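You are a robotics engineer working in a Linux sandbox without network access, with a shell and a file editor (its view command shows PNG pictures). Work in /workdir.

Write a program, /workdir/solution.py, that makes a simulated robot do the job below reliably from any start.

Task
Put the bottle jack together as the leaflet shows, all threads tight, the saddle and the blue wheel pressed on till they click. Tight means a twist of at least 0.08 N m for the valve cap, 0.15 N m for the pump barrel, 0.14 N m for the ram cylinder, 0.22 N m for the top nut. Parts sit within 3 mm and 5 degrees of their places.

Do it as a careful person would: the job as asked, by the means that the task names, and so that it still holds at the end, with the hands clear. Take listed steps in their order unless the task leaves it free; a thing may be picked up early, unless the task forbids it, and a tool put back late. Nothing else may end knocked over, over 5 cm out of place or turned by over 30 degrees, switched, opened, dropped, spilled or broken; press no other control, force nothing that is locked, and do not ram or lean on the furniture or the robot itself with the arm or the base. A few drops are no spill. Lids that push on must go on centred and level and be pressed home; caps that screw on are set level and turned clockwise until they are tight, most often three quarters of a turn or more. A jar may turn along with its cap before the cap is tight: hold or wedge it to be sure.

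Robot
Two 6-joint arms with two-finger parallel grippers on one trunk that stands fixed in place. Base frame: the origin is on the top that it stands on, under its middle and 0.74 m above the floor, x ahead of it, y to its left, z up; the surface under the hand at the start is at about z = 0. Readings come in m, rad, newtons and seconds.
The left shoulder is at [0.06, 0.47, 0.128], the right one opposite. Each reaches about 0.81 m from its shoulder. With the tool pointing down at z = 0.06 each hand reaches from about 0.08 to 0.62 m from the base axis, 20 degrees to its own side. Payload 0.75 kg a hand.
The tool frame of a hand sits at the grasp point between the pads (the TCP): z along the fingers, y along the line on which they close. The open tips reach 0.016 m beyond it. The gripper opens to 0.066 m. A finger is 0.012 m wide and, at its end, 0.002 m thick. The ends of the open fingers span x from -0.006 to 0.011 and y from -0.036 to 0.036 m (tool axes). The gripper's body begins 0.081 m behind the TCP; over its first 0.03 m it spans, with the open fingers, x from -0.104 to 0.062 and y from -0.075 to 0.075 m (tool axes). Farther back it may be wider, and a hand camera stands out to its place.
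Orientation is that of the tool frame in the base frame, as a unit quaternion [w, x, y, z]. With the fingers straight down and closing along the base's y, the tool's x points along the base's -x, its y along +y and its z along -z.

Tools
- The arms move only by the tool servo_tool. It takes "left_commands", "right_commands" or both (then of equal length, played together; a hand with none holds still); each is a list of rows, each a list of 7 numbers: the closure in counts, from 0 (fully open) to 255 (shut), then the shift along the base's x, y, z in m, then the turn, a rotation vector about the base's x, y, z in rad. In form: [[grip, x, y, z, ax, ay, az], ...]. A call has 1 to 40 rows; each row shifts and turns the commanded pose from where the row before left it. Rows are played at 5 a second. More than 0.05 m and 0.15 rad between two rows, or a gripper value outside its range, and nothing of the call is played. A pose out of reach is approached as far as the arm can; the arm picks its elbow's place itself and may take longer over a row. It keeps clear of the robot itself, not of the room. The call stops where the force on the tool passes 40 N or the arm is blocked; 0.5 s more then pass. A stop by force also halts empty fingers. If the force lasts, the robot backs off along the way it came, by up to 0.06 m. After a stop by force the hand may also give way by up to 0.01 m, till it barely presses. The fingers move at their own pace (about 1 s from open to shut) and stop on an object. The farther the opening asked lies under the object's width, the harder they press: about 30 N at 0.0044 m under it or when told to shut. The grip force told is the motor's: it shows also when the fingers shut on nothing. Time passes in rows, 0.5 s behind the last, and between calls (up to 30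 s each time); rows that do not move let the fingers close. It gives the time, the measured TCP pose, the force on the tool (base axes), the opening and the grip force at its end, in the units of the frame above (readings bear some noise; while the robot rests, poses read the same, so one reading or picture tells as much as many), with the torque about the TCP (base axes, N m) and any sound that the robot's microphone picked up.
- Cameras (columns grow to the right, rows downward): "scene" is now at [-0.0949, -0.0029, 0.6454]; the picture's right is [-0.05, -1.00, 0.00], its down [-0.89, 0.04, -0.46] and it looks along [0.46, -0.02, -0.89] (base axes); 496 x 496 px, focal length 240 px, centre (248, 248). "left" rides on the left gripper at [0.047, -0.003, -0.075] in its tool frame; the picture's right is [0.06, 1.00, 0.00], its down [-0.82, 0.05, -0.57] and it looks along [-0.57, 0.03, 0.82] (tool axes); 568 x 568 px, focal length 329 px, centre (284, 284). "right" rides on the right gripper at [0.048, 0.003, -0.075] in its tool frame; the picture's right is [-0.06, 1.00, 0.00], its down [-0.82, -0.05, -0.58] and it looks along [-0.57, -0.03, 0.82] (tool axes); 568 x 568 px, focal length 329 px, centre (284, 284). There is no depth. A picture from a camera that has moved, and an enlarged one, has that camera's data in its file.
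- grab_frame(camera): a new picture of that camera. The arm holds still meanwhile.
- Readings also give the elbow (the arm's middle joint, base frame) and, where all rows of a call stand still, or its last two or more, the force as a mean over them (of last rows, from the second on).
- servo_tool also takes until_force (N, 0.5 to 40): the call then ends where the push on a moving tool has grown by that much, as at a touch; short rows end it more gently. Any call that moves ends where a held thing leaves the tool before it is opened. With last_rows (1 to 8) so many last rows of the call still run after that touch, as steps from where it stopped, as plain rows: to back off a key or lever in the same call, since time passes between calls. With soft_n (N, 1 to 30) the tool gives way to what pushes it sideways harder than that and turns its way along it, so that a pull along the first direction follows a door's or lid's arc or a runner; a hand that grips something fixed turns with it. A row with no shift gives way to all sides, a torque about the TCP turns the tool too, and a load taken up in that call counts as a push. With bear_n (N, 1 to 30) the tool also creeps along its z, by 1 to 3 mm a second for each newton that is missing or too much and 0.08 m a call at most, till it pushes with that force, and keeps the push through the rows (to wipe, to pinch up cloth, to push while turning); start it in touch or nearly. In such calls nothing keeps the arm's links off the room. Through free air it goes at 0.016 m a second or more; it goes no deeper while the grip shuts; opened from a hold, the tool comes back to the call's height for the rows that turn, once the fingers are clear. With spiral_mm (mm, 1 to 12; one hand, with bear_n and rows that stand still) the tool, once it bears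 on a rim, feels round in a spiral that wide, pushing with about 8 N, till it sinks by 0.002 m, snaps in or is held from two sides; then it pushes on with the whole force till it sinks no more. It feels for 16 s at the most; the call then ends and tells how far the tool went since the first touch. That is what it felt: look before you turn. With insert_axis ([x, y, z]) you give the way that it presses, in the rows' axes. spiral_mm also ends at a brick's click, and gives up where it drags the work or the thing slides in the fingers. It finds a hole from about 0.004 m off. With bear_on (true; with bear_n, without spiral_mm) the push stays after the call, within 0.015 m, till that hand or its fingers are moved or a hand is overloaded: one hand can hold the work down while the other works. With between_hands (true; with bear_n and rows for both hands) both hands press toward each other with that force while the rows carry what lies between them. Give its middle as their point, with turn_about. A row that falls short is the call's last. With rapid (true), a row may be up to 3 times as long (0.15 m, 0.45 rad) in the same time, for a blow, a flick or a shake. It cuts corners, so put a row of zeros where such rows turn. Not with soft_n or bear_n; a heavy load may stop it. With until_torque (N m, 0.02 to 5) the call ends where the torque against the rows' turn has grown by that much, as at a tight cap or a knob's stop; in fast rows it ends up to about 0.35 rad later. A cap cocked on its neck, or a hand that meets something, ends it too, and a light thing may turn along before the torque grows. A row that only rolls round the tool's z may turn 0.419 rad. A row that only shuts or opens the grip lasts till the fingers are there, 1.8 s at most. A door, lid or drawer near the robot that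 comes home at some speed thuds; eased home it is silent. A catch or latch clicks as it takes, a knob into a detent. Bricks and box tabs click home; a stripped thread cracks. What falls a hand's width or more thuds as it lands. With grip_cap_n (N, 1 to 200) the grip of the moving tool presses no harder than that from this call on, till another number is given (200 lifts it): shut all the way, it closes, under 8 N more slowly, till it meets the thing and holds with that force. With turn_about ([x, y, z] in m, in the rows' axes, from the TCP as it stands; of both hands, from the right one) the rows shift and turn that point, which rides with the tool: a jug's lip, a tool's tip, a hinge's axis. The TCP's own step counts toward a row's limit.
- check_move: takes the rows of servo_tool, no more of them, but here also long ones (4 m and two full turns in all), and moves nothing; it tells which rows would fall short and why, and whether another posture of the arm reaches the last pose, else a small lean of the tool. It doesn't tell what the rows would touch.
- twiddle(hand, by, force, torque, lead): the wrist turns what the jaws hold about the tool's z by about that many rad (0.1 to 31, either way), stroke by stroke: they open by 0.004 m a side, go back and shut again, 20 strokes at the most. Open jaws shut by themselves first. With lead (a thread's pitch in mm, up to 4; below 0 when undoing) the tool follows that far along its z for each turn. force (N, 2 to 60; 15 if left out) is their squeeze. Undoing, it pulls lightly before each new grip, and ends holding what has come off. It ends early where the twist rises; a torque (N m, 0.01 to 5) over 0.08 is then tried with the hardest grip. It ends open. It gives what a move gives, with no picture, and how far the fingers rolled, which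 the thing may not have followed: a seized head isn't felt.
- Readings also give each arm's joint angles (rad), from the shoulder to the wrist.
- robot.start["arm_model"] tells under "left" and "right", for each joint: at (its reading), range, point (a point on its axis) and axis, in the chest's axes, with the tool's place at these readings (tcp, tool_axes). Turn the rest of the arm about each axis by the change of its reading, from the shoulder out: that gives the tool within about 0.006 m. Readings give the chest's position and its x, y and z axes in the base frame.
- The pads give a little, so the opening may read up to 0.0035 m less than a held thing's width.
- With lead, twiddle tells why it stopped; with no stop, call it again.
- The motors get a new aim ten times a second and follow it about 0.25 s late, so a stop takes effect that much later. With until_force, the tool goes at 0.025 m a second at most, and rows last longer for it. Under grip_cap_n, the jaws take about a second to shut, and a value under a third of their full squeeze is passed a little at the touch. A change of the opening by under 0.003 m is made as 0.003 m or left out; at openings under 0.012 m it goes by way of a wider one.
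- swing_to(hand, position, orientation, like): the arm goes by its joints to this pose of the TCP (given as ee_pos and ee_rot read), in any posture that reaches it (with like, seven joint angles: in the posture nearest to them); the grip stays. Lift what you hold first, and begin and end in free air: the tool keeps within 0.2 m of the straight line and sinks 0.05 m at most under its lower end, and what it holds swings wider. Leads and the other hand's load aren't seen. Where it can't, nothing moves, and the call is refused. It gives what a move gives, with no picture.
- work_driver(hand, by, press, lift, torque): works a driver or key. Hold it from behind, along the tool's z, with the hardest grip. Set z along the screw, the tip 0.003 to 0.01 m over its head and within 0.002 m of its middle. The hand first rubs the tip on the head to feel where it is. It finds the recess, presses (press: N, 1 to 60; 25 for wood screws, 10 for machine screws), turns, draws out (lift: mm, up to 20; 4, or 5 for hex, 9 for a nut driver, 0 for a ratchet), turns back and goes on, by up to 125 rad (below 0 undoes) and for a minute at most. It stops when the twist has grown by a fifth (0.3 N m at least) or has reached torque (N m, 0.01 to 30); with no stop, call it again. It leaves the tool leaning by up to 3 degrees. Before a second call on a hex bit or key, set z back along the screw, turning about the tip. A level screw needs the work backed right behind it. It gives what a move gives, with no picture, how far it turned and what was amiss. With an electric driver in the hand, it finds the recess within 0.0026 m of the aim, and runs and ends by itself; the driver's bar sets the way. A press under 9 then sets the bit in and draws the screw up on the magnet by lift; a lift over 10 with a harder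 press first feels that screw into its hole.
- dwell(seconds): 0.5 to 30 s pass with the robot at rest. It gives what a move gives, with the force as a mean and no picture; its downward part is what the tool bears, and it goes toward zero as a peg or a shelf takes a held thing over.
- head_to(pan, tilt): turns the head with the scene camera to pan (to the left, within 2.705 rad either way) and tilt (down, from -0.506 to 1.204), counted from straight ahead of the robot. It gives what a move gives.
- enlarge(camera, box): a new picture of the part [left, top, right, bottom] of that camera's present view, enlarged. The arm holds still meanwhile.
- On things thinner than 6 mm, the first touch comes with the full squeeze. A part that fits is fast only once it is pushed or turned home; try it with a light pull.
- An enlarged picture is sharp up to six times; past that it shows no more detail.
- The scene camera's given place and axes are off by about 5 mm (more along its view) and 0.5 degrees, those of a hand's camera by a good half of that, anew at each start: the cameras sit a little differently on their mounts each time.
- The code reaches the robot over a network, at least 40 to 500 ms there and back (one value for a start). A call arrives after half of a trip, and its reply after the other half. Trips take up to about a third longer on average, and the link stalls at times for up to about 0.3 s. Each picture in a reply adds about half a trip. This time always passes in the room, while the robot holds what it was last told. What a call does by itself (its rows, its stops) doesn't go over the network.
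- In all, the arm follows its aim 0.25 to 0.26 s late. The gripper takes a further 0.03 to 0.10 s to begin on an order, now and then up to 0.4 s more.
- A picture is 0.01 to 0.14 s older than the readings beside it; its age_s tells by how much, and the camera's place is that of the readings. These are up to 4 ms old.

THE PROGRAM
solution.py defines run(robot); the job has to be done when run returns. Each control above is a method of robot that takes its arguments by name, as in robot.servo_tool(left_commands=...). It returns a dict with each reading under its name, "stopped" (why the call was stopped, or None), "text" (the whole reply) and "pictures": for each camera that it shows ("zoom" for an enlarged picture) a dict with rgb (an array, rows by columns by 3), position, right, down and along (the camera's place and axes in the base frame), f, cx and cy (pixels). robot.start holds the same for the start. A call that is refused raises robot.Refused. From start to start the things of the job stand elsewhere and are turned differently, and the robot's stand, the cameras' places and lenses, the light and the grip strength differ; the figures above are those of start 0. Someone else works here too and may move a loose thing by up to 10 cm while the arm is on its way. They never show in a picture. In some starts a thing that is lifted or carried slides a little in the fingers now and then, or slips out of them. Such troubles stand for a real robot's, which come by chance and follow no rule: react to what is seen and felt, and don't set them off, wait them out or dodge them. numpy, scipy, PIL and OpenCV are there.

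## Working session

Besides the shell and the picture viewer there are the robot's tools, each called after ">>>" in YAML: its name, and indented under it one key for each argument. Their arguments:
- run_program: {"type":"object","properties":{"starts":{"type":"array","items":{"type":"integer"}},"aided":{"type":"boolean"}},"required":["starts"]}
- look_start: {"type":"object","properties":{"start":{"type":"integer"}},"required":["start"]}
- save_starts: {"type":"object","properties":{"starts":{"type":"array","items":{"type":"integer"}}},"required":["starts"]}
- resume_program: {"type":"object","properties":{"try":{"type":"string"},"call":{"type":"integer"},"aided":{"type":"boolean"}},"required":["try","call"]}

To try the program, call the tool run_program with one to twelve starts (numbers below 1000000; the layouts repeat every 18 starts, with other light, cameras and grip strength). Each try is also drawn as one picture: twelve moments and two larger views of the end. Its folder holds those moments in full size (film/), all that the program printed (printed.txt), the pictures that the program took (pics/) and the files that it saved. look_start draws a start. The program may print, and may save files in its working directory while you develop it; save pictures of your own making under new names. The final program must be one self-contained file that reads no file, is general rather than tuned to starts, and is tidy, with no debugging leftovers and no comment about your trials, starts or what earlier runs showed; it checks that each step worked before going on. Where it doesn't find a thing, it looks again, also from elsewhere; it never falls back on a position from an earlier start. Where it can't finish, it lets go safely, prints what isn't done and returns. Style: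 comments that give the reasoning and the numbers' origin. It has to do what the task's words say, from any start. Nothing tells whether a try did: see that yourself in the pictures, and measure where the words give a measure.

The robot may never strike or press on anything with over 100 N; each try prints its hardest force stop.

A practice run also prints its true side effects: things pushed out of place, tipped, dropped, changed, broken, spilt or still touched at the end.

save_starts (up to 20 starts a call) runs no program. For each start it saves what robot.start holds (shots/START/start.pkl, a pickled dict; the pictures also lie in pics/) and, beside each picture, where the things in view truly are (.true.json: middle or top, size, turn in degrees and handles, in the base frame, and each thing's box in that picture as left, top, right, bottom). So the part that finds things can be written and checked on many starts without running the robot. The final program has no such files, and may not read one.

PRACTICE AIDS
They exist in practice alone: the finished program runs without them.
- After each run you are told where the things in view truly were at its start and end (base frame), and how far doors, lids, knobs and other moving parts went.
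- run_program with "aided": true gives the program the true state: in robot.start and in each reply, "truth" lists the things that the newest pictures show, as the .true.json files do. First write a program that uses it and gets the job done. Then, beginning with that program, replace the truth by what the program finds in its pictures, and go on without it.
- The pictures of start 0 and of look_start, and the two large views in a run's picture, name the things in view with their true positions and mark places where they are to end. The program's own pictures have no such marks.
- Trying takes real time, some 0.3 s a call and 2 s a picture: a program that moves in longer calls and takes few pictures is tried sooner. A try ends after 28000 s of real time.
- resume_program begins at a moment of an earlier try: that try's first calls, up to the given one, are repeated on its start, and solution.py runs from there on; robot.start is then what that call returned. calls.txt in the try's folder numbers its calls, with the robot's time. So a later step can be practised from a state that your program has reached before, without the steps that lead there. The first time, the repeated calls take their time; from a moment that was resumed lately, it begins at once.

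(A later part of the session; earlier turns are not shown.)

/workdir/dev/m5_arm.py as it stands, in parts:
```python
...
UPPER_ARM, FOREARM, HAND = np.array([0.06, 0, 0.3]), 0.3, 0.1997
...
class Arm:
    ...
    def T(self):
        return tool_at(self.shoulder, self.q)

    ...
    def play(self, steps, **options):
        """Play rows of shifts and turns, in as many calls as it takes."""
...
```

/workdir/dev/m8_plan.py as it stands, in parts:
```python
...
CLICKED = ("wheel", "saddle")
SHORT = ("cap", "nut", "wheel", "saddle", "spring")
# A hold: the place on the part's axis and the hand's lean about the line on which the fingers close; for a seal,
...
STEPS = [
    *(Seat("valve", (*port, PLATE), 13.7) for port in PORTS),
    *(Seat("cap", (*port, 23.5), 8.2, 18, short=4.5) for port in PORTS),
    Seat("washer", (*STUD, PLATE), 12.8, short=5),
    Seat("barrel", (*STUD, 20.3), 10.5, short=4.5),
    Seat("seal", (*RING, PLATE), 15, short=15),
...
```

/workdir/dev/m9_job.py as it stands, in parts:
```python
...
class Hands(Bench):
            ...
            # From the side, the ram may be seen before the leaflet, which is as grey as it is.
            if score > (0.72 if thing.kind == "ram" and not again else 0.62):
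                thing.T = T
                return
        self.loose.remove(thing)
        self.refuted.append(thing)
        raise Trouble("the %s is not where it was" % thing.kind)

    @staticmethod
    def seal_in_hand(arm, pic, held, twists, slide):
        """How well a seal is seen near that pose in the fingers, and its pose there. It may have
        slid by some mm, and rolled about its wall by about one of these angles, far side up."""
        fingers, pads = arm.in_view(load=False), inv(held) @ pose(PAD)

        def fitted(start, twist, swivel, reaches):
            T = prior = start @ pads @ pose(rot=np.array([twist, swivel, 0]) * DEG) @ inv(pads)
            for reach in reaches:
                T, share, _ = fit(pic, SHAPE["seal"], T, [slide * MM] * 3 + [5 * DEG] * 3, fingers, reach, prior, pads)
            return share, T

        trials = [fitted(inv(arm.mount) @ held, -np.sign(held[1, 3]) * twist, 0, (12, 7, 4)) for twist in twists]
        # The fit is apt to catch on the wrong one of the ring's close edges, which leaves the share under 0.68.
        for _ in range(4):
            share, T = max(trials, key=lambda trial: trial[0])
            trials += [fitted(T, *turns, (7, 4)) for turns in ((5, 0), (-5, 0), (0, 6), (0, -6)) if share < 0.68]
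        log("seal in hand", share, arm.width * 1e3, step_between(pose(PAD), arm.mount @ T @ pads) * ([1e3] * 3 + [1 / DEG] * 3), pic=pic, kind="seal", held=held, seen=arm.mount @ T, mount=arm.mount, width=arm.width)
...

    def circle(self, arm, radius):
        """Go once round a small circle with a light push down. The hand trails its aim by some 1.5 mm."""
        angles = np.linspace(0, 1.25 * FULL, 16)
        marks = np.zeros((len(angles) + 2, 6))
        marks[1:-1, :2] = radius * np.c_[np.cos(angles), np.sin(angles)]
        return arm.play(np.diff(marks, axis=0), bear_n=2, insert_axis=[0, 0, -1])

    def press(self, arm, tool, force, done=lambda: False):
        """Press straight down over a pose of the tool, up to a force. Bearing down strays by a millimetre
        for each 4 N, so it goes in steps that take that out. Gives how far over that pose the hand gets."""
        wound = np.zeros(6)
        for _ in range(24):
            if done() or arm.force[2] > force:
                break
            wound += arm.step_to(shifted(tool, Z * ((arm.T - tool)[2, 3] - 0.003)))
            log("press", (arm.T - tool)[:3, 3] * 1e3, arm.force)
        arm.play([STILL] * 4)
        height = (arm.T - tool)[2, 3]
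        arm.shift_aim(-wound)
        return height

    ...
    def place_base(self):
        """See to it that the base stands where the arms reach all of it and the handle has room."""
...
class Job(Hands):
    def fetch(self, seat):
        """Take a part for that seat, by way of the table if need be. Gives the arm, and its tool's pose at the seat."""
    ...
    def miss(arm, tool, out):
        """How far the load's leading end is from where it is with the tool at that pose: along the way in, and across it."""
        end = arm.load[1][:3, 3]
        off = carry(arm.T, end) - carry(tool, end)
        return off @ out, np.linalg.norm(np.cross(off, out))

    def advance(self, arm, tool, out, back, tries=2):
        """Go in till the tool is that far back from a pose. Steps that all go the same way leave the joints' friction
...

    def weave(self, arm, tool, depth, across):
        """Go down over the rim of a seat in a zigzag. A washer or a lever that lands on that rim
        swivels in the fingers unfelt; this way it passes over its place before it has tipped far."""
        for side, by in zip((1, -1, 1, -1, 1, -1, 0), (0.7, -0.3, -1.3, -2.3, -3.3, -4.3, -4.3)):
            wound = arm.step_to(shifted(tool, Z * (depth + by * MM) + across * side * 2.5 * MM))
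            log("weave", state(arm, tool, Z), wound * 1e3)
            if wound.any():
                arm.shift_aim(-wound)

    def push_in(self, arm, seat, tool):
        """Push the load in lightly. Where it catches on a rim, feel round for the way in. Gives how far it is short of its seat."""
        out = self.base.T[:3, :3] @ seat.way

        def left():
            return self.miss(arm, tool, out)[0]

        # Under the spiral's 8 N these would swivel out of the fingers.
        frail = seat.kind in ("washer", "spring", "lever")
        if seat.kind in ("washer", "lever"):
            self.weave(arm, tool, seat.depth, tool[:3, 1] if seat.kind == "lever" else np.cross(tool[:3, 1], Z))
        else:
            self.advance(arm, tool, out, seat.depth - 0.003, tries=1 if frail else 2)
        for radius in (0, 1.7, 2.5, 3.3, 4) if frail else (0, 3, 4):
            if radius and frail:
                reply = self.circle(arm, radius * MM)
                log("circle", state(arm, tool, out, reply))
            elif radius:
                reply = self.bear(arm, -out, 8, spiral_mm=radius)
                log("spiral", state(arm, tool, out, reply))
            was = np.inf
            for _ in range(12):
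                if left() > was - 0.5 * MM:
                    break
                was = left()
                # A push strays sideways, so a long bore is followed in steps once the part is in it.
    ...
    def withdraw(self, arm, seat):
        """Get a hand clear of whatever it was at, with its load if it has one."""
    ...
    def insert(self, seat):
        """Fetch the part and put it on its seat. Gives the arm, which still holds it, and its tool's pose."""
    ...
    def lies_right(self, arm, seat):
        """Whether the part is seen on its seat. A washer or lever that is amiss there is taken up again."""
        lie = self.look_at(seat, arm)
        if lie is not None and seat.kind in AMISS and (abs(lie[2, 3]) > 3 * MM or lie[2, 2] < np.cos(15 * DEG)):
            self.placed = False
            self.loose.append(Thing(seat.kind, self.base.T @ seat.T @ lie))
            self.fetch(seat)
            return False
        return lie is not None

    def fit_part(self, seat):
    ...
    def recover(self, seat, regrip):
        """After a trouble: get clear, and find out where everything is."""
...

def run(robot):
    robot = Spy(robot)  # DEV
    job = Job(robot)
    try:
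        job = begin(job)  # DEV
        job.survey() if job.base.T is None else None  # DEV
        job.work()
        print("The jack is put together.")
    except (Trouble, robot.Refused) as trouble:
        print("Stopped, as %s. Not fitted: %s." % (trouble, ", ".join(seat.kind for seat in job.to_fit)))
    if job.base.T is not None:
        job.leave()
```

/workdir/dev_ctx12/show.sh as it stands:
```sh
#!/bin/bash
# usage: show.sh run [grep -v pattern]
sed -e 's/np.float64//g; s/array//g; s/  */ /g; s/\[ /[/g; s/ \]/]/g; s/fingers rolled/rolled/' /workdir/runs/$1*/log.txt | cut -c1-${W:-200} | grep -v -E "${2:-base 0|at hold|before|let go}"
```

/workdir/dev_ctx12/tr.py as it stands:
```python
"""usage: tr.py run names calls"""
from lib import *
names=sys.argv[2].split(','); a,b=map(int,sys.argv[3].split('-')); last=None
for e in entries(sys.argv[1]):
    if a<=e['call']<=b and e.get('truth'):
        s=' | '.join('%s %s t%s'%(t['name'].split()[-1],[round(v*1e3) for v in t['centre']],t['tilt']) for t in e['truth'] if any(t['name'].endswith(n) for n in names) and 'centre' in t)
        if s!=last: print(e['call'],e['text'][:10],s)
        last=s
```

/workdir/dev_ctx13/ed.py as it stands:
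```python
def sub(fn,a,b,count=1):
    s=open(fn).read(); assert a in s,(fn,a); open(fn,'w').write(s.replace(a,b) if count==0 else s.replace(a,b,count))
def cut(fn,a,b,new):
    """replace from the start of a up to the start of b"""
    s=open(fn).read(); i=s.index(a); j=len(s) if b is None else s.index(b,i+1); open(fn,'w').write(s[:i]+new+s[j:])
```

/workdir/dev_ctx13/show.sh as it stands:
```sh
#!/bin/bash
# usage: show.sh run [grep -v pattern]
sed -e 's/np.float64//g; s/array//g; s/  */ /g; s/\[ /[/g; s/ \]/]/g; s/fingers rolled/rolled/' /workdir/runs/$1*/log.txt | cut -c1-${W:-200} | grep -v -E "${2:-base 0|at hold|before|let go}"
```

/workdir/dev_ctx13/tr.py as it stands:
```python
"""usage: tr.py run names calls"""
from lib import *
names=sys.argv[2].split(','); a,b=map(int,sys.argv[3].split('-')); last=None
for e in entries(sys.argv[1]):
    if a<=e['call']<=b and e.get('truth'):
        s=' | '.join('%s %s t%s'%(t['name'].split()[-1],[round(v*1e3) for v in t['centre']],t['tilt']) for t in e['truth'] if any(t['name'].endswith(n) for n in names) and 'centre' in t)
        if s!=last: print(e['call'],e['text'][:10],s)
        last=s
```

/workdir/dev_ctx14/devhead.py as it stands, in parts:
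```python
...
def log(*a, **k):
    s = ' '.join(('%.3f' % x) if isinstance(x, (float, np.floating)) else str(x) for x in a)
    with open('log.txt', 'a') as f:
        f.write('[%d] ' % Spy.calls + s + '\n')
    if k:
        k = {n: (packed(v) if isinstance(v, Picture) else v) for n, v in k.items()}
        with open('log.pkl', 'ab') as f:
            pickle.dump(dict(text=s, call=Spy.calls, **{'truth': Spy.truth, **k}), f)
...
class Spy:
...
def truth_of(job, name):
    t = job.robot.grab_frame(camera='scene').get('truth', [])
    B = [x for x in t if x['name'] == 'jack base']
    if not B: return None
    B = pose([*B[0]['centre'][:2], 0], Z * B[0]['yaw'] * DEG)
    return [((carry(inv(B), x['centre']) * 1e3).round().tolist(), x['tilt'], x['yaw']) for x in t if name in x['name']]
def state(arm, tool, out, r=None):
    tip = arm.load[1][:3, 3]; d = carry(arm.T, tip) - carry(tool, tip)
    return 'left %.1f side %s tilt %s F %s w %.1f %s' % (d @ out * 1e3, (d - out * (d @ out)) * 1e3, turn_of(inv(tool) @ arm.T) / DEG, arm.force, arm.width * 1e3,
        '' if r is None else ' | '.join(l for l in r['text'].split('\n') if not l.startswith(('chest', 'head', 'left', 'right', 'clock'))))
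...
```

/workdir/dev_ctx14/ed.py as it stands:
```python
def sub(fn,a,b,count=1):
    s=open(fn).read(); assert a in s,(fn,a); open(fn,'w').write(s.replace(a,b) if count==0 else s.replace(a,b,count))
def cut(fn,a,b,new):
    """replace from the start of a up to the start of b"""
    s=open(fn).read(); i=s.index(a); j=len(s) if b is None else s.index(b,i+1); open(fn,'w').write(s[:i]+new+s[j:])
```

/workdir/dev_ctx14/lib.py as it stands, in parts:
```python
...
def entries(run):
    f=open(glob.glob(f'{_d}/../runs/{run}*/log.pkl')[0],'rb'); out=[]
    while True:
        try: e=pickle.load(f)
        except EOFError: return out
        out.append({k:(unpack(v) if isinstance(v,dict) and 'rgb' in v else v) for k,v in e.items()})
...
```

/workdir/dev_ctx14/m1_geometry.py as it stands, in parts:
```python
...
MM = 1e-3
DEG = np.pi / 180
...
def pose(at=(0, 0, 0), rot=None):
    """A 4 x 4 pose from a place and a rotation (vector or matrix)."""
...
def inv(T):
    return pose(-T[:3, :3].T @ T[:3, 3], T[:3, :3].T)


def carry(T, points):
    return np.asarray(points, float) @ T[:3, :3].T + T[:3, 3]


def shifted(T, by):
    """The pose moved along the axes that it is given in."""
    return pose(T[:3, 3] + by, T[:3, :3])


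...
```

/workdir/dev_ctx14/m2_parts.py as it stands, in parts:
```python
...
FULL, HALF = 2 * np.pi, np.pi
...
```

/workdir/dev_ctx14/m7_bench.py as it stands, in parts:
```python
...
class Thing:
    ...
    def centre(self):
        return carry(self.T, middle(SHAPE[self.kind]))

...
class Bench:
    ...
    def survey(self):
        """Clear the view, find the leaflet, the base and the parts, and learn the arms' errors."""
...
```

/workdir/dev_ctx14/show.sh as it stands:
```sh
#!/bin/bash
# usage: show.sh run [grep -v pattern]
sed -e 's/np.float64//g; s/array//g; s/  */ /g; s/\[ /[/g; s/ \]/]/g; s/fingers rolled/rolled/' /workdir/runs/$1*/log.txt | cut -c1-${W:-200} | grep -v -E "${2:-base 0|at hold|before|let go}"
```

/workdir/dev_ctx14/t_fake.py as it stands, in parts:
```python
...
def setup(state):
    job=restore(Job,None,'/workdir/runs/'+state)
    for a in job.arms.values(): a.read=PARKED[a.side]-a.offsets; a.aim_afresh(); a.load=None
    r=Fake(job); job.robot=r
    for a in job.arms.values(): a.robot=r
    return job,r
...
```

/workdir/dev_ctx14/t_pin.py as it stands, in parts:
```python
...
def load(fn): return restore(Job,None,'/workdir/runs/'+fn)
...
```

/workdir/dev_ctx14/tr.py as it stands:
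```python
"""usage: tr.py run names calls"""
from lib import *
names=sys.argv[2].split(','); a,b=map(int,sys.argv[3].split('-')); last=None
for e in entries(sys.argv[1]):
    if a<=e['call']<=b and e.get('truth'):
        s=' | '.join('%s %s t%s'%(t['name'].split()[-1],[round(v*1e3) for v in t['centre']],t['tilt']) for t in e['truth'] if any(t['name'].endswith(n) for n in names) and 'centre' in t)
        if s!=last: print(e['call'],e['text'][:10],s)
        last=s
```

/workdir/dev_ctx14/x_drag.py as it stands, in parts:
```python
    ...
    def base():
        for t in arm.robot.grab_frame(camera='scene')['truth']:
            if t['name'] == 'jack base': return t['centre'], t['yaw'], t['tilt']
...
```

```bash
cd /workdir/dev; for r in 044_start88 044_start79 044_start76 050_start108; do echo == $r; W=150 ./show.sh $r zzz | grep -E "TROUBLE|seated (washer|lever|pin)|home|saved (4|5|16|17) " | head -14; done; export OMP_NUM_THREADS=1; python3 tr.py 044_start88 "washer" 400-700 | head; python3 tr.py 044_start79 "lever" 1650-1750 | head -8;  python3 tr.py 044_start76 "lever" 1880-1950 | head -5; python3 tr.py 050_start108 "lever" 1850-2000 | head -8
```

```text
== 044_start88
[435] seated washer 0.539 0.539 [-0.69 0.33 3.46] 0.073
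[435] saved 4 wall 1123 cpu 110 clock 726
[752] saved 5 wall 1589 cpu 119 clock 1116
[862] TROUBLE the fingers did not close on the cylinder
[894] TROUBLE the cylinder slipped out of the fingers
[1241] TROUBLE the tank does not go in
[1283] TROUBLE the tank is not where it was
[1308] TROUBLE the tank slipped out of the fingers
[1399] TROUBLE the tank does not go in
[1499] TROUBLE the base is not where it was
[1769] TROUBLE the seal is not on its seat
[1992] TROUBLE the seal is not on its seat
[2217] TROUBLE the seal is not on its seat
[2441] TROUBLE the seal is not on its seat
== 044_start79
[449] seated washer 0.574 0.574 [-0.17 0.22 0.89] 0.167
[449] saved 4 wall 1153 cpu 115 clock 786
[768] saved 5 wall 1693 cpu 142 clock 1234
[1677] home left 8.6 side [0.48 -0.1 1.25] tilt [-0.29 -0.54 0.32] F [1.88 -8.52 0.54] w 15.6 
[1678] home left 8.6 side [0.36 -0.08 1.16] tilt [-0.22 -0.63 0.32] F [1.63 -8.66 0.14] w 15.6 
[1684] seated lever 0.570 0.570 [0.13 -0.1 0.2] 2.056
[1684] saved 16 wall 3781 cpu 208 clock 2519
[1732] TROUBLE the pin slipped out of the fingers
[1744] TROUBLE there is no way to bring the pin to its place
[1756] TROUBLE there is no way to bring the pin to its place
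[1768] TROUBLE there is no way to bring the pin to its place
[1780] TROUBLE there is no way to bring the pin to its place
[1792] TROUBLE there is no way to bring the pin to its place
== 044_start76
[334] TROUBLE the fingers did not close on the cap
[490] TROUBLE the washer does not go in
[509] TROUBLE the washer has swivelled in the fingers
[578] seated washer 0.557 0.557 [-0.15 -0.21 0.83] 0.184
[578] saved 4 wall 1357 cpu 113 clock 1001
[872] saved 5 wall 1852 cpu 122 clock 1410
[998] TROUBLE the left arm was stopped in row 2 (left hand): the held thing left the tool; the commanded pose is now the measured one
[1722] TROUBLE the plunger does not go in
[1763] TROUBLE the plunger does not go in
[1883] home left 4.1 side [0.47 0.02 0.3] tilt [-0.07 0.14 -0.03] F [-2.6 -8.41 5.22] w 15.5 
[1884] home left 4.0 side [0.67 0.02 0.45] tilt [-0.07 -0.02 -0.03] F [-2.74 -8.45 3.63] w 15.5 
[1890] seated lever 0.800 0.800 [-0.5 -1.06 0.42] 1.083
[1890] saved 16 wall 4596 cpu 196 clock 2964
[1928] seated pin 0.782 0.782 [-0.12 0.02 1.15] 1.123
== 050_start108
[431] seated washer 0.619 0.619 [-0. -0.15 0.26] 0.269
[431] saved 4 wall 1031 cpu 77 clock 695
[690] saved 5 wall 1512 cpu 87 clock 1038
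[980] TROUBLE the base is not where it was
[1826] TROUBLE the lever does not go in
[1896] home 0 left 0.7 side [0.38 0.79 -1.89] tilt [0.61 -0.43 -0.37] F [-2.74 9.4 0.4] w 15.5 
[1902] seated lever 0.787 0.787 [0.08 0.19 -0.32] 1.116
[1902] saved 16 wall 4184 cpu 194 clock 2638
[1970] seated pin 0.772 0.772 [-0.07 -0.08 2.36] 0.466
[1970] saved 17 wall 4373 cpu 203 clock 2745
405 load washe washer [299, -28, 69] t2
413 load washe washer [295, -26, 42] t0
435 base 0.634 washer [294, -26, 28] t35
1650 load lever lever [218, 22, 144] t2
1659 load lever lever [216, 28, 121] t0
1684 base 0.501 lever [214, 21, 91] t1
1890 base 0.574 lever [338, -6, 92] t1
1857 refind lev lever [239, 267, 9] t0
1871 load lever lever [151, 86, 137] t0
1877 load lever lever [145, 87, 124] t1
1902 base 0.562 lever [148, 87, 92] t1
1970 base 0.566 lever [147, 87, 92] t1
```

```bash
cd /workdir/dev; sed -i 's/abs(lie\[2, 3\]) > 3 \* MM or/abs(lie[2, 3]) > 4 * MM or/' m9_job.py; for r in 050_start124 044_start88 050_start120; do echo == $r; W=210 ./show.sh $r zzz | awk '/plan washer/{f=1} f{print} /saved 4|TROUBLE/{if(f)exit}' | cut -c1-190; done
```

```text
== 050_start124
[379] plan washer 1.201 left tilts [0, 0] to [288.09 -22.61 18.] cam [1. -0.] hold Hold(station=1.5, lean=0.0, aside=0, cant=0, rise=0)
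[382] refind washer 0.964 [-1.44 -2.01 0.] 3.687
[386] at hold [-0.18 0.08 -0. 1.91 0.69 -3.61]
[387] gripped 26.700 [-0.02 0.39 -0.04 0.77 5.04 -3.66]
[393] load washer False 26.700 ((0.04), ([0.59, -0.43, 0.41, 0.01, -0. , 0.])) ((0.29), ([0.43, -0.85, 2.97, 0.11, 0.17, 0.]))
[393] base 0.596 [0.33 0.51 0.08 -0.15 0.13 -0.04]
[394] advance left 45.2 side [4.34 -1.32 0.] tilt [0.51 1.28 0.24] F [-3.7 8.2 -0.5] w 26.7 
[395] advance left 37.6 side [1.62 0.37 0.] tilt [-0.1 0.01 0.07] F [-3.1 5.9 -0.1] w 26.7 
[396] advance left 35.5 side [0.06 -1.51 0.] tilt [0.04 0.36 0.1] F [-0.1 -1. 1.7] w 26.7 
[397] advance left 28.9 side [-0.81 0.13 0.] tilt [0.06 0.04 0.14] F [0.3 0.3 1.2] w 26.7 
[398] advance left 26.8 side [-0.19 0.06 0.] tilt [0.15 -0.03 0.15] F [-0.9 2. 2.1] w 26.7 
[399] advance left 26.4 side [-0.09 -0.04 0.] tilt [0.15 -0.03 0.15] F [0.4 1.4 1.3] w 26.7 
[400] advance left 25.7 side [-0.77 -0.86 0.] tilt [-0.19 0.1 -0.1] F [-1.4 3.1 0.8] w 26.7 
[402] load washer False 26.700 ((0.33), ([-0.09, -0.14, 0.07, 0.04, 0.03, -0.])) ((0.36), ([0.98, -0.33, -1.23, 0.09, -0.22, -0.]))
[402] base 0.625 [0.13 0.4 0.47 0.05 -0.14 0.06]
[403] advance left 22.9 side [1.69 -1.49 0.] tilt [-0.08 0.37 -0.07] F [0.8 -0.4 1.4] w 26.7 
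[404] advance left 17.8 side [1.07 0.34 0.] tilt [-0.22 0.03 -0.04] F [1.4 -2.5 1.5] w 26.7 
[405] advance left 14.1 side [1.03 0.63 0.] tilt [0.33 0.18 -0.15] F [0.3 -0.7 1.7] w 26.7 
[406] trim left 10.9 side [0.78 1.39 0.] tilt [0.14 -0.42 0.25] F [-3.8 8.3 0.] w 26.7 
[407] trim left 10.5 side [0.05 0.67 0.] tilt [-0.03 -0.26 -0.16] F [2.5 -4.6 -0.5] w 26.7 
[408] trim left 10.6 side [-0.52 0.16 0.] tilt [-0.28 -0.2 -0.32] F [-0.7 -0.2 -1.1] w 26.7 
[409] trim left 9.9 side [-0.54 0.16 0.] tilt [-0.29 -0.21 0.17] F [3.7 -9. -0.3] w 26.7 
[410] bear left 9.6 side [0.31 -1.32 0.] tilt [-0.03 0.46 0.2] F [3.62 -7.6 2.75] w 26.7 
[411] circle left 7.0 side [1.3 -1.15 0.] tilt [0.4 0.99 0.5] F [-0.6 1.6 0.4] w 26.7 
[412] bear left 6.1 side [1.48 -1.78 0.] tilt [0.38 1.15 0.51] F [-0.31 1.26 4.02] w 26.7 
[413] bear left 6.1 side [1.48 -1.78 0.] tilt [0.38 1.15 0.51] F [-0.53 1.43 4.99] w 26.7 
[415] let go [288.8 -20.89 39.15] [-0.3 0.4 0.85]
[420] base 0.583 [-0.1 -0.25 -0.06 -0.06 -0.1 0.]
[420] seated washer 0.631 0.631 [-0.41 0.36 2.29] 0.219
[420] saved 4 wall 1116 cpu 109 clock 679
== 044_start88
[383] plan washer 1.143 left tilts [0, 0] to [291.51 -22.66 18.] cam [1. -0.] hold (1.5, 0.0, 0)
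[386] refind washer 0.968 [1.38 2.89 0.] -0.009
[398] at hold [0.6 0.99 -0.29 -1.36 -1.18 -2.74]
[399] gripped 26.200 [0.89 1.21 -0.3 -2.83 0.15 -4.16]
[405] load washer 26.200 ((0.73), ([0.24, -0.42, 0.41, 0.02, 0.04, 0.])) ((0.74), ([0.02, -0.46, 0.85, 0.1 , -0.28, 0.01]))
[405] base 0.619 [0.7 0.46 -0.44 -0.06 -0.08 0.14]
[406] advance left 45.2 side [2.11 -0.22 0.] tilt [0.31 1.12 -0.3] F [-3.2 5.3 -0.2] w 26.2 
[407] advance left 37.7 side [0.37 0.51 0.] tilt [0.02 -0.13 -0.15] F [-1.6 4.1 -0.2] w 26.2 
[408] advance left 30.3 side [-0.42 1.83 0.] tilt [0.1 -0.2 0.08] F [0.6 -1.2 1.7] w 26.2 
[409] advance left 27.1 side [0.04 1.19 0.] tilt [-0.05 -0.38 0.] F [-4.8 7.7 0.] w 26.2 
[410] advance left 27.0 side [0.43 0.75 0.] tilt [-0.07 -0.22 0.08] F [-0.9 2.8 0.9] w 26.2 
[411] advance left 23.7 side [0.65 -0.81 0.] tilt [0.14 0.21 -0.04] F [1.9 -3.6 1.1] w 26.2 
[413] load washer 26.200 ((0.7), ([-0.01, -0.13, 0. , 0.01, -0.02, 0.])) ((0.74), ([-0.19, -0.14, 0.41, 0.13, -0.87, 0.]))
[413] base 0.646 [-0.31 0.36 -0.34 -0.02 -0.09 -0.02]
[414] advance left 19.4 side [0.65 -0.62 0.] tilt [0.34 0.29 0.] F [2.5 -6.5 1.8] w 26.2 
[415] advance left 12.4 side [-0.09 1.31 0.] tilt [0.18 0.11 0.05] F [-1.6 3.6 0.1] w 26.2 
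[416] trim left 13.3 side [-0.27 1.44 0.] tilt [0.2 -0.05 0.04] F [-3.5 6.9 -1.4] w 26.2 
[417] trim left 15.8 side [0.43 0.15 0.] tilt [0.26 0.2 0.03] F [-4.2 8.7 -1.1] w 26.2 
[418] advance left 13.6 side [-0.36 -0.4 0.] tilt [-0.13 0.08 -0.14] F [-2.1 5.4 0.1] w 26.2 
[419] advance left 12.7 side [-0.34 -0.07 0.] tilt [-0.05 0.01 -0.13] F [-3.4 5.4 4.] w 26.2 
[420] advance left 12.6 side [-0.44 -0.17 0.] tilt [-0.05 0.01 -0.13] F [-3.3 6.4 6.7] w 26.2 
[421] bear left 12.6 side [-0.44 -0.13 0.] tilt [-0.11 -0.24 0.02] F [-4.59 9.37 4.42] w 26.2 
[422] circle left 10.8 side [-0.42 -0.4 0.] tilt [-0.01 -0.31 -0.05] F [-1.4 3.2 2.1] w 26.2 
[423] bear left 10.7 side [-0.42 -0.4 0.] tilt [-0.01 -0.31 -0.05] F [-0.84 1.92 4.7] w 26.2 
[424] circle left 7.7 side [-0.66 0.38 0.] tilt [-0.17 -0.49 -0.12] F [-3.9 7.3 -1.] w 26.2 
[425] bear left 8.3 side [-0.64 -0.25 0.] tilt [-0.09 -0.4 -0.13] F [-2.02 3.9 3.93] w 26.2 
[426] circle left 8.3 side [-0.92 -0.27 0.] tilt [-0.02 -0.31 -0.12] F [-3.1 6.6 -0.3] w 26.2 
[427] bear left 7.6 side [-0.64 -0.9 0.] tilt [-0.03 -0.15 -0.11] F [-1.77 3.82 4.21] w 26.2 
[428] bear left 7.5 side [-0.64 -0.79 0.] tilt [-0.03 -0.15 -0.11] F [-1.67 4.19 4.11] w 26.2 
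[430] let go [291.17 -22.33 37.33] [0.65 -0.55 1.15]
[435] base 0.634 [0.42 -0.13 -0.37 -0.05 -0.11 0.03]
[435] seated washer 0.539 0.539 [-0.69 0.33 3.46] 0.073
[435] saved 4 wall 1123 cpu 110 clock 726
== 050_start120
[563] plan washer 0.734 left tilts [0, 0] to [216.29 -42.26 18.] cam [1. -0.] hold Hold(station=1.5, lean=0.0, aside=0, cant=0, rise=0)
[566] refind washer 0.964 [4.28 0.65 0.] 0.294
[566] plan washer 0.792 left tilts [0, 0] to [216.29 -42.26 18.] cam [1. -0.] hold Hold(station=1.5, lean=0.0, aside=0, cant=0, rise=0)
[569] refind washer 0.953 [-0.5 -0.44 0.] -0.015
[574] at hold [-0.01 0.37 0.4 -6.79 0.15 -0.28]
[575] gripped 26.900 [-0.09 -0.17 0.7 -0.75 0.78 1.58]
[581] load washer False 26.900 ((0.53), ([-0.18, -0.24, 0.65, 0.01, 0.05, -0.])) ((0.58), ([-0.57, -0.26, 1.36, 0. , -0.03, -0.]))
[581] base 0.626 [0.17 0.63 -0.11 -0.15 0.06 -0.26]
[582] advance left 42.1 side [-1.54 0.48 0.] tilt [-0.01 0.47 0.16] F [-2.1 6.5 -0.4] w 26.9 
[583] advance left 33.6 side [-1.33 2.2 0.] tilt [0.36 -0.6 0.29] F [-2.7 8. -0.6] w 26.9 
[584] advance left 30.3 side [-0.54 0.18 0.] tilt [0.05 0.06 0.26] F [0.3 -2. 2.6] w 26.9 
[585] advance left 27.4 side [0.3 -0.46 0.] tilt [-0.1 0.27 -0.01] F [-0.4 -1.9 2.1] w 26.9 
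[586] advance left 25.7 side [0.39 -0.82 0.] tilt [-0.05 0.12 -0.01] F [0.2 -0.4 2.] w 26.9 
[588] load washer False 26.900 ((0.45), ([0.03, -0.14, 0.16, 0.01, 0.03, 0.])) ((0.48), ([-0.29, -0.06, 0.62, 0.09, 0.19, 0.]))
[588] base 0.617 [-0. -0.27 -0.41 -0.18 0.13 0.04]
[589] advance left 21.5 side [-0.45 0.92 0.] tilt [-0.1 0.01 -0.04] F [2.1 -4.4 0.9] w 26.9 
[590] advance left 19.7 side [-0.44 0.73 0.] tilt [-0.1 0.01 -0.05] F [-1.9 4.6 0.4] w 26.9 
[591] advance left 17.6 side [-0.1 -0.39 0.] tilt [-0.15 0.16 -0.06] F [-0.4 1.5 1.7] w 26.9 
[592] advance left 15.1 side [0.01 -0.38 0.] tilt [-0.14 0.17 -0.07] F [0.8 -0.3 2.1] w 26.9 
[593] advance left 13.5 side [-0.28 0.23 0.] tilt [-0.14 0.17 -0.08] F [0. -0.7 5.8] w 26.9 
[594] advance left 12.0 side [-0.18 0.29 0.] tilt [0.02 -0.04 -0.08] F [-3.8 11.4 4.8] w 26.9 
[595] advance left 10.3 side [-0.17 0.5 0.] tilt [0.02 -0.04 -0.09] F [0.7 -1. 8.3] w 26.9 
[596] bear left 10.2 side [-0.17 0.6 0.] tilt [0.02 -0.04 -0.09] F [0.09 0.57 4.65] w 26.9 
[597] circle left 9.1 side [-0.36 0.8 0.] tilt [0.02 -0.04 -0.1] F [0.2 0.7 0.2] w 26.9 
[598] bear left 9.1 side [-0.36 0.8 0.] tilt [0.02 -0.04 -0.1] F [0.14 -0.59 4.65] w 26.9 
[599] circle left 9.1 side [-0.39 0.78 0.] tilt [-0.14 -0.09 -0.14] F [0. 1. -0.6] w 26.9 
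[600] bear left 9.0 side [-0.39 0.78 0.] tilt [-0.14 -0.09 -0.14] F [-0.15 0.17 4.06] w 26.9 
[601] circle left 9.1 side [-0.35 0.85 0.] tilt [-0.13 0.17 -0.11] F [-1.7 4.3 -2.3] w 26.9 
[602] bear left 9.0 side [-0.47 0.78 0.] tilt [-0.08 0.02 -0.1] F [-0.75 2.36 3.45] w 26.9 
[603] circle left 9.1 side [-0.27 0.77 0.] tilt [-0.09 0.02 0.] F [-0.4 2.9 -1.8] w 26.9 
[604] bear left 9.0 side [-0.37 0.78 0.] tilt [-0.08 0.02 -0.1] F [-0.33 1.7 3.42] w 26.9 
[604] TROUBLE the washer does not go in
```

```bash
cd /workdir/dev; export OMP_NUM_THREADS=1; cat > /tmp/t.py <<'E'
from lib import *
first=True
for run in sorted(glob.glob('../runs/050_*'))+sorted(glob.glob('../runs/044_*')):
    E=entries(os.path.basename(run))
    for e,b in zip(E,E[1:]):
        if e['text'].startswith('load washer') and b['text'].startswith('base') and 'Tc' in b:
            tw=[t for t in e['truth'] if 'washer' in t['name']]; tb=[t for t in e['truth'] if t['name']=='jack base']
            if not tw or not tb: continue
            if first: print(tw[0],tb[0]); first=False
            B=pose([*tb[0]['centre'][:2],0],Z*tb[0]['yaw']*DEG)
            true=carry(inv(B),tw[0]['centre'])
            tool=inv(b['Tc'])@inv(e['mount'])
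            mine=carry(tool@e['seen'],[0,0,1.2*MM])
            d=(true-mine)
            print(run[8:],e['call'],'true-mine base',(d*1e3).round(1),'tool',(tool[:3,:3].T@d*1e3).round(1),'cam',tool[:2,0].round(1),'lean',round(np.arccos(-tool[2,2])/DEG),'h',round(mine[2]*1e3),'t',tw[0]['tilt'])
E
python3 - < /tmp/t.py | cut -c1-330
```

```text
{'name': 'copper washer', 'centre': [0.145, 0.092, 0.071], 'size': [0.027, 0.027, 0.002], 'yaw': -23.0, 'tilt': 1, 'foot_top_z': [0.069, 0.072]} {'name': 'jack base', 'centre': [0.201, 0.063, 0.051], 'size': [0.174, 0.094, 0.102], 'yaw': 154.0, 'tilt': 0, 'foot_top_z': [0.0, 0.102]}
050_start108 404 true-mine base [-0.1  0.   1.2] tool [-0.4 -0.1 -1.2] cam [0.9 0.3] lean 15 h 70 t 1
050_start108 411 true-mine base [-0.3  0.2  1. ] tool [-0.4 -0.3 -0.9] cam [0.9 0.2] lean 15 h 44 t 0
050_start110 453 true-mine base [ 0.1 -0.3  0.5] tool [ 0.1  0.3 -0.5] cam [1. 0.] lean 2 h 70 t 2
050_start110 462 true-mine base [-0.4 -0.1  0.3] tool [-0.4  0.1 -0.3] cam [1. 0.] lean 0 h 45 t 0
050_start111 356 true-mine base [ 0.7  0.6 -0.2] tool [ 0.7 -0.6  0.2] cam [1. 0.] lean 1 h 51 t 0
050_start111 360 true-mine base [ 0.5 -0.1 -0.1] tool [0.5 0.1 0.1] cam [ 1. -0.] lean 0 h 44 t 0
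050_start112 449 true-mine base [0.2 0.3 0.4] tool [ 0.2 -0.3 -0.4] cam [1. 0.] lean 2 h 71 t 2
050_start112 457 true-mine base [-0.3  0.8  0. ] tool [-0.3 -0.8 -0. ] cam [1. 0.] lean 0 h 44 t 0
050_start113 393 true-mine base [-1.   0.1 -1.3] tool [-1.  -0.   1.3] cam [1. 0.] lean 2 h 72 t 2
050_start113 400 true-mine base [ 0.8 -0.3  0.5] tool [ 0.8  0.3 -0.5] cam [ 1. -0.] lean 0 h 42 t 0
050_start116 382 true-mine base [-0.3 -0.2  0.2] tool [-0.4  0.1 -0.1] cam [0.9 0.3] lean 13 h 68 t 2
050_start116 389 true-mine base [ 0.8 -0.2 -0.2] tool [0.7 0.4 0. ] cam [0.9 0.3] lean 15 h 42 t 0
050_start117 479 true-mine base [0.2 0.4 0.7] tool [ 0.2 -0.4 -0.7] cam [1. 0.] lean 1 h 65 t 1
050_start117 485 true-mine base [-0.2  0.2  0.1] tool [-0.2 -0.2 -0.1] cam [1. 0.] lean 0 h 43 t 0
050_start120 581 true-mine base [ 0.1 -0.2 -0.6] tool [0.1 0.2 0.6] cam [1. 0.] lean 1 h 71 t 2
050_start120 588 true-mine base [ 0.  -0.2 -0.6] tool [-0.   0.2  0.6] cam [1. 0.] lean 0 h 45 t 0
050_start120 624 true-mine base [-0.2 -0.9 -0.3] tool [-0.2  0.9  0.3] cam [1. 0.] lean 1 h 44 t 27
050_start120 667 true-mine base [ 0.6 -0.1 -0.4] tool [0.6 0.1 0.4] cam [1. 0.] lean 2 h 70 t 1
050_start120 675 true-mine base [ 0.4 -0.2  0.6] tool [ 0.4  0.2 -0.6] cam [ 1. -0.] lean 0 h 44 t 0
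050_start120 712 true-mine base [ 1.  -0.3  1.1] tool [ 0.9  0.4 -1.1] cam [1. 0.] lean 1 h 42 t 42
050_start120 756 true-mine base [-0.1 -1.2 -0.6] tool [-0.5  1.   0.8] cam [0.8 0.5] lean 14 h 70 t 1
050_start120 763 true-mine base [ 0.  -0.6  0.3] tool [-0.3  0.5 -0.2] cam [0.8 0.5] lean 15 h 41 t 0
050_start121 439 true-mine base [0.5 0.9 0.1] tool [ 0.9 -0.5 -0.3] cam [0.8 0.5] lean 13 h 71 t 2
050_start121 447 true-mine base [0.4 0.5 0. ] tool [ 0.6 -0.2 -0.2] cam [0.8 0.5] lean 15 h 39 t 0
050_start122 397 true-mine base [0.6 0.7 0.7] tool [ 0.6 -0.5 -0.9] cam [0.9 0.3] lean 13 h 67 t 2
050_start122 403 true-mine base [0.3 0.  0.2] tool [ 0.3  0.  -0.2] cam [0.9 0.3] lean 15 h 45 t 0
050_start123 490 true-mine base [ 0.5 -0.4  0.9] tool [ 0.1  0.5 -0.9] cam [0.9 0.2] lean 16 h 65 t 1
050_start123 500 true-mine base [-0.2 -0.2  1. ] tool [-0.5  0.2 -0.9] cam [0.9 0.3] lean 15 h 45 t 2
050_start124 393 true-mine base [1.8 0.6 1.9] tool [ 1.9 -0.6 -1.9] cam [1. 0.] lean 2 h 66 t 1
050_start124 402 true-mine base [2.3 0.7 3.4] tool [ 2.3 -0.7 -3.5] cam [1. 0.] lean 0 h 45 t 1
044_start73 400 true-mine base [-1.1 -0.4 -1.5] tool [-0.7  0.1  1.7] cam [0.9 0.3] lean 16 h 72 t 1
044_start73 406 true-mine base [-0.3  0.4 -0.7] tool [ 0.  -0.5  0.7] cam [0.9 0.2] lean 19 h 43 t 4
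044_start73 441 true-mine base [ 0.2  0.2 -0.9] tool [ 0.5 -0.2  0.8] cam [0.9 0.3] lean 15 h 54 t 26
044_start73 487 true-mine base [-0.9  0.1 -1.3] tool [-0.4 -0.3  1.5] cam [0.9 0.2] lean 17 h 73 t 2
044_start73 496 true-mine base [-0.1 -0.2 -1.1] tool [0.2 0.2 1.1] cam [0.9 0.2] lean 19 h 45 t 4
044_start75 370 true-mine base [-0.3 -0.4  0.6] tool [-0.3  0.4 -0.6] cam [1. 0.] lean 0 h 52 t 0
044_start75 377 true-mine base [-0.4  0.5 -0.1] tool [-0.4 -0.5  0.1] cam [1. 0.] lean 1 h 43 t 0
044_start76 463 true-mine base [1.2 0.4 1.3] tool [ 1.2 -0.4 -1.2] cam [1. 0.] lean 1 h 69 t 1
044_start76 472 true-mine base [ 0.4 -0.2  2.4] tool [ 0.6  0.2 -2.4] cam [1. 0.] lean 4 h 44 t 4
044_start76 509 true-mine base [ 2.3 -0.   3.7] tool [ 2.5  0.1 -3.6] cam [ 1. -0.] lean 4 h 57 t 4
044_start76 551 true-mine base [0.3 0.  0.3] tool [ 0.3 -0.  -0.3] cam [1. 0.] lean 1 h 70 t 1
044_start76 559 true-mine base [0.2 0.1 0.4] tool [ 0.2 -0.1 -0.4] cam [1. 0.] lean 0 h 42 t 0
044_start79 422 true-mine base [ 0.1  0.3 -0.3] tool [ 0.1 -0.3  0.3] cam [ 1. -0.] lean 2 h 70 t 1
044_start79 431 true-mine base [ 0.5  0.1 -0.1] tool [ 0.5 -0.1  0.1] cam [1. 0.] lean 0 h 43 t 1
044_start80 392 true-mine base [-0.3  0.2  0.1] tool [-0.2 -0.2 -0. ] cam [0.9 0.3] lean 14 h 66 t 1
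044_start80 398 true-mine base [0.  0.2 0.4] tool [-0.  -0.2 -0.4] cam [0.9 0.3] lean 15 h 45 t 0
044_start83 387 true-mine base [-0.6 -0.7 -0.2] tool [-0.6  0.7  0.2] cam [1. 0.] lean 0 h 61 t 1
044_start83 395 true-mine base [-0.2 -0.5  0.1] tool [-0.2  0.5 -0.1] cam [1. 0.] lean 0 h 44 t 0
044_start84 582 true-mine base [ 0.6 -0.6  0.4] tool [ 0.6  0.6 -0.4] cam [1. 0.] lean 1 h 73 t 1
044_start84 588 true-mine base [ 0.4 -0.2  0.5] tool [ 0.4  0.2 -0.5] cam [1. 0.] lean 0 h 42 t 0
044_start85 551 true-mine base [ 0.4 -0.5 -0.4] tool [0.2 0.7 0.4] cam [0.8 0.5] lean 13 h 69 t 2
044_start85 557 true-mine base [1.  0.4 0.2] tool [ 1.   0.1 -0.5] cam [0.8 0.5] lean 15 h 43 t 0
044_start85 594 true-mine base [0.6 0.5 0.6] tool [ 0.6 -0.2 -0.8] cam [0.8 0.5] lean 15 h 53 t 11
044_start85 639 true-mine base [0.6 0.4 0.1] tool [ 0.6 -0.  -0.2] cam [0.8 0.5] lean 15 h 58 t 1
044_start85 645 true-mine base [0.9 1.4 0.9] tool [ 1.1 -0.8 -1.3] cam [0.8 0.5] lean 16 h 42 t 0
044_start86 384 true-mine base [-0.3 -0.   0.1] tool [-0.3 -0.1 -0.1] cam [0.9 0.3] lean 14 h 69 t 1
044_start86 390 true-mine base [-0.3 -0.1  0.1] tool [-0.3 -0.   0. ] cam [0.9 0.3] lean 15 h 44 t 0
044_start87 487 true-mine base [-1.  -0.3 -0.5] tool [-0.8 -0.   0.8] cam [0.9 0.2] lean 16 h 62 t 1
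044_start87 492 true-mine base [-0.8  0.   0.2] tool [-0.7 -0.2 -0. ] cam [0.9 0.3] lean 15 h 44 t 1
044_start87 530 true-mine base [-0.6 -0.6  0.1] tool [-0.7  0.5  0.1] cam [0.9 0.2] lean 15 h 55 t 4
044_start87 535 true-mine base [-1.  -0.5 -0.6] tool [-0.8  0.2  0.9] cam [0.9 0.2] lean 20 h 44 t 1
044_start87 592 true-mine base [-0.7 -0.7  0. ] tool [-0.8  0.5  0.2] cam [0.9 0.2] lean 17 h 66 t 1
044_start87 600 true-mine base [-0.4 -0.9  0.1] tool [-0.6  0.7  0. ] cam [0.9 0.3] lean 15 h 42 t 1
044_start88 405 true-mine base [ 0.9 -0.2  0.4] tool [ 0.9  0.2 -0.3] cam [1. 0.] lean 2 h 69 t 2
044_start88 413 true-mine base [-0.  -0.3  0.2] tool [-0.   0.3 -0.2] cam [ 1. -0.] lean 0 h 42 t 0
```

```bash
cd /workdir/dev; python3 - <<'E'
from ed import *
cut('m9_job.py','    def weave(self, arm, tool, depth, across):','    def push_in(self, arm, seat, tool):','')
cut('m9_job.py','    def circle(self, arm, radius):','    def press(self, arm, tool, force','''    @staticmethod
    def wriggle(arm, wide, sink=0.0, **options):
        """Sweep the fingertips to and fro by that many mm along the tool's x and y, while the aim sinks. Only the wrist does
        that: the big joints' friction would make the hand bob. The tips fall short of their aim by a millimetre or two."""
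        sweeps = (6, 5) if wide[0] > wide[1] else (5, 6)
        marks = (np.sin(np.outer(np.linspace(0, FULL, 41), sweeps)) * wide * MM) @ arm.T[:3, :2].T
        steps = np.diff(marks, axis=0)
        return arm.play(np.c_[steps - Z * sink / len(steps), np.cross(arm.T[:3, 2], steps) / HAND], **options)

''')
sub('m9_job.py','''        if seat.kind in ("washer", "lever"):
            self.weave(arm, tool, seat.depth, tool[:3, 1] if seat.kind == "lever" else np.cross(tool[:3, 1], Z))
        else:
            self.advance(arm, tool, out, seat.depth - 0.003, tries=1 if frail else 2)
        for radius in (0, 1.7, 2.5, 3.3, 4) if frail else (0, 3, 4):
            if radius and frail:
                reply = self.circle(arm, radius * MM)
                log("circle", state(arm, tool, out, reply))
''','''        sweep = np.array([0.3, 1] if seat.kind == "lever" else [1, 0.7])
        if frail:
            reply = self.wriggle(arm, 3 * sweep, max(0, left() - seat.depth + 0.0035))
            log("wriggle", state(arm, tool, out, reply))
        else:
            self.advance(arm, tool, out, seat.depth - 0.003)
        for radius in (0, 3.5, 4.5, 5.5) if frail else (0, 3, 4):
            if radius and frail:
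                reply = self.wriggle(arm, radius * sweep, bear_n=1, insert_axis=[0, 0, -1])
                log("wriggle on", state(arm, tool, out, reply))
''')
E
sed -n '/def bring/,/def miss/p;/def push_in/,/def push_lever_home/p' m9_job.py; cat x_common.py
```

```text
    def bring(self, arm, seat, tool):
        """Bring the load to just before its seat. Gives the tool's pose with it seated."""
        out = self.base.T[:3, :3] @ seat.way
        self.park(self.other(arm))
        self.travel(arm, arm.joints(shifted(self.aim(arm, self.base.T @ seat.entry, tool), out * (seat.clear + 0.024))))
        base = None
        for back in (seat.clear + 0.012, seat.depth + 0.002):
            pic = arm.look()
            swivelled = self.check_load(arm, pic)
            base = self.check_base(arm, pic, base)
            tool = self.aim(arm, base @ seat.entry, tool)
            if swivelled and not seat_site({arm: self.room(arm)}, seat, self.base).admits(arm, tool):
                raise Trouble("the %s has swivelled in the fingers" % seat.kind)
            self.advance(arm, tool, out, back)
        for _ in range(4):
            left, aside = self.miss(arm, tool, out)
            if aside > 0.5 * MM:
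                arm.step_to(shifted(tool, out * max(left - 0.5 * MM, seat.depth + 0.7 * MM)))
                log("trim", state(arm, tool, out))
        return tool

    @staticmethod
    def miss(arm, tool, out):
    def push_in(self, arm, seat, tool):
        """Push the load in lightly. Where it catches on a rim, feel round for the way in. Gives how far it is short of its seat."""
        out = self.base.T[:3, :3] @ seat.way

        def left():
            return self.miss(arm, tool, out)[0]

        # Under the spiral's 8 N these would swivel out of the fingers.
        frail = seat.kind in ("washer", "spring", "lever")
        sweep = np.array([0.3, 1] if seat.kind == "lever" else [1, 0.7])
        if frail:
            reply = self.wriggle(arm, 3 * sweep, max(0, left() - seat.depth + 0.0035))
            log("wriggle", state(arm, tool, out, reply))
        else:
            self.advance(arm, tool, out, seat.depth - 0.003)
        for radius in (0, 3.5, 4.5, 5.5) if frail else (0, 3, 4):
            if radius and frail:
                reply = self.wriggle(arm, radius * sweep, bear_n=1, insert_axis=[0, 0, -1])
                log("wriggle on", state(arm, tool, out, reply))
            elif radius:
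                reply = self.bear(arm, -out, 8, spiral_mm=radius)
                log("spiral", state(arm, tool, out, reply))
            was = np.inf
            for _ in range(12):
                if left() > was - 0.5 * MM:
                    break
                was = left()
                # A push strays sideways, so a long bore is followed in steps once the part is in it.
                if seat.short + 0.02 < was < seat.depth - 0.008:
                    self.advance(arm, tool, out, seat.short + 0.01)
                reply = self.bear(arm, -out, 2 if frail else 4, 1 + np.clip(left() - seat.short, 0, 0.016) / 0.016)
                log("bear", state(arm, tool, out, reply))
            if self.miss(arm, tool, out)[1] > 0.007:   # it has slid off beside its seat
                break
            # Fingers that have taken a valve low meet the port first; let go, it drops the rest.
            if left() < seat.short + (7 if seat.kind == "valve" else 2.5) * MM:
                return left()
        raise Trouble("the %s does not go in" % seat.kind)

    def push_lever_home(self, arm, seat, tool):
```

```bash
cd /workdir/dev; python3 - <<'E'
from ed import *
cut('m9_job.py','''    @staticmethod
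    def wriggle(''','    def press(self, arm, tool, force','''    @staticmethod
    def wriggle(arm, tool, wide, sink=0.0, **options):
        """Sweep the load to and fro about where it is with the tool at that pose, by so many mm along the tool's x and y, while
        the aim sinks. Only the wrist does that, as the big joints' friction would make the hand bob. The load trails by some 1.5 mm."""
        marks = np.sin(np.outer(np.linspace(0, FULL, 41), (6, 5))) * wide * MM
        marks[1:] += carry(inv(arm.T) @ tool, arm.load[1][:3, 3])[:2] - arm.load[1][:2, 3] + (arm.T - tool)[2, 3] * arm.T[2, :2]
        steps = np.diff(marks, axis=0) @ arm.T[:3, :2].T
        return arm.play(np.c_[steps - Z * sink / len(steps), np.cross(arm.T[:3, 2], steps) / HAND], **options)

''')
sub('m9_job.py','''        marks[1:] += carry(inv(arm.T) @ tool, arm.load[1][:3, 3])[:2] - arm.load[1][:2, 3] + (arm.T - tool)[2, 3] * arm.T[2, :2]
''','''        marks[1:] += ((tool - arm.T) @ arm.load[1])[:2, 3] @ arm.T[:2, :2]
''')
sub('m9_job.py','''        # Under the spiral's 8 N these would swivel out of the fingers.
        frail = seat.kind in ("washer", "spring", "lever")
        sweep = np.array([0.3, 1] if seat.kind == "lever" else [1, 0.7])
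        if frail:
            reply = self.wriggle(arm, 3 * sweep, max(0, left() - seat.depth + 0.0035))
''','''        frail, sweep = seat.kind in FRAIL, np.array([0.3, 1] if seat.kind == "lever" else [1, 0.7])
        if frail:
            reply = self.wriggle(arm, tool, 3 * sweep, max(0, left() - seat.depth + 0.0035))
''')
sub('m9_job.py','self.wriggle(arm, radius * sweep, bear_n','self.wriggle(arm, tool, radius * sweep, bear_n')
sub('m9_job.py','''        for back in (seat.clear + 0.012, seat.depth + 0.002):
''','''        for back in (seat.clear + 0.012, seat.depth + (0.003 if seat.kind in FRAIL else 0.002)):
''')
sub('m9_job.py','''        for _ in range(4):
            left, aside = self.miss(arm, tool, out)
''','''        for _ in range(0 if seat.kind in FRAIL else 4):
            left, aside = self.miss(arm, tool, out)
''')
sub('m8_plan.py','''SHORT = (''','''FRAIL = ("washer", "spring", "lever")   # these swivel in the fingers, unfelt, if they are pushed onto a rim with over 4 N
SHORT = (''')
open('x_wash.py','w').write('''

def run(robot):
    robot = Spy(robot)
    job = Job(robot)
    job.survey()
    job.to_fit = [STEPS[4], STEPS[16], STEPS[17]]
    lay16 = any(t.kind == "pin" and np.linalg.norm(t.centre[:2] - [0.1, -0.36]) < 0.03 for t in job.loose)
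    job.to_fit = list(STEPS); job.place_base()
    rng = np.random.default_rng(int(job.base.T[0, 3] * 1e6))
    bring = job.bring
    err = [np.zeros(3)]
    def bad_bring(arm, seat, tool):
        return shifted(bring(arm, seat, tool), err[0])
    job.bring = bad_bring
    for seat, count in ((STEPS[4], 7), (STEPS[16], 4)):
        job.to_fit = [seat] + [s for s in STEPS if s is not seat]
        bad = False
        for k in range(count):
            a = rng.uniform(0, FULL); err[0] = np.array([np.cos(a), np.sin(a), 0]) * (k % 2) * (0.001 if seat.kind == "washer" else 0.002)
            n0 = Spy.calls
            try:
                if bad: job.recover(seat, True)
                bad = False
                arm, tool = job.insert(seat)
                t = truth_of(job, seat.kind)
                log("RESULT", seat.kind, "ok", np.linalg.norm(err[0]) * 1e3, "left", job.miss(arm, tool, Z)[0] * 1e3, t, Spy.calls - n0)
                job.withdraw(arm, seat)
            except Trouble as trouble:
                log("RESULT", seat.kind, "TROUBLE", np.linalg.norm(err[0]) * 1e3, trouble, truth_of(job, seat.kind)); bad = True
        try:
            job.recover(seat, True)
        except Trouble as trouble:
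            log("TROUBLE", trouble)
    if lay16:
        seat = STEPS[17]; job.to_fit = [seat] + [s for s in STEPS if s is not seat]
        for k in range(6):
            try:
                if k: job.recover(seat, False)
                job.fetch(seat); log("RESULT pin fetched"); break
            except Trouble as trouble:
                log("RESULT pin", trouble, [t["centre"] for t in Spy.truth if "pin" in t["name"]])
''')
E
export OMP_NUM_THREADS=1; cat > /tmp/t.py <<'E'
from t_fake import *
import lib
lib.log=lambda *a,**k: print(*a) if a[0] in('rake',) else None
for fn in ('050_start124/state_16.pkl','050_start121/state_6.pkl'):
    job,r=setup(fn); r.cur='pin'
    t0=time.time()
    try: job.fetch(job.to_fit[0])
    except Trouble as t: print(t, time.time()-t0)
job,r=setup('050_start124/state_3.pkl'); job.fit_part(job.to_fit[0]); print(r.n)
job,r=setup('050_start124/state_13.pkl')
for _ in range(3): job.fit_part(job.to_fit[0]); print(r.n)
E
python3 - < /tmp/t.py
```

```text
rake pin right [-0.71  0.71  0.  ] 0.75 0 30 0 -24.22599002387003
the pin had to be pushed out of its corner 6.285784959793091
rake cylinder left [-0.71 -0.71  0.  ] 0.55 0 -30 3.141592653589793 -63.64685654814487
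the cylinder had to be pushed out of its corner 10.361132860183716
22
22
48
75
```

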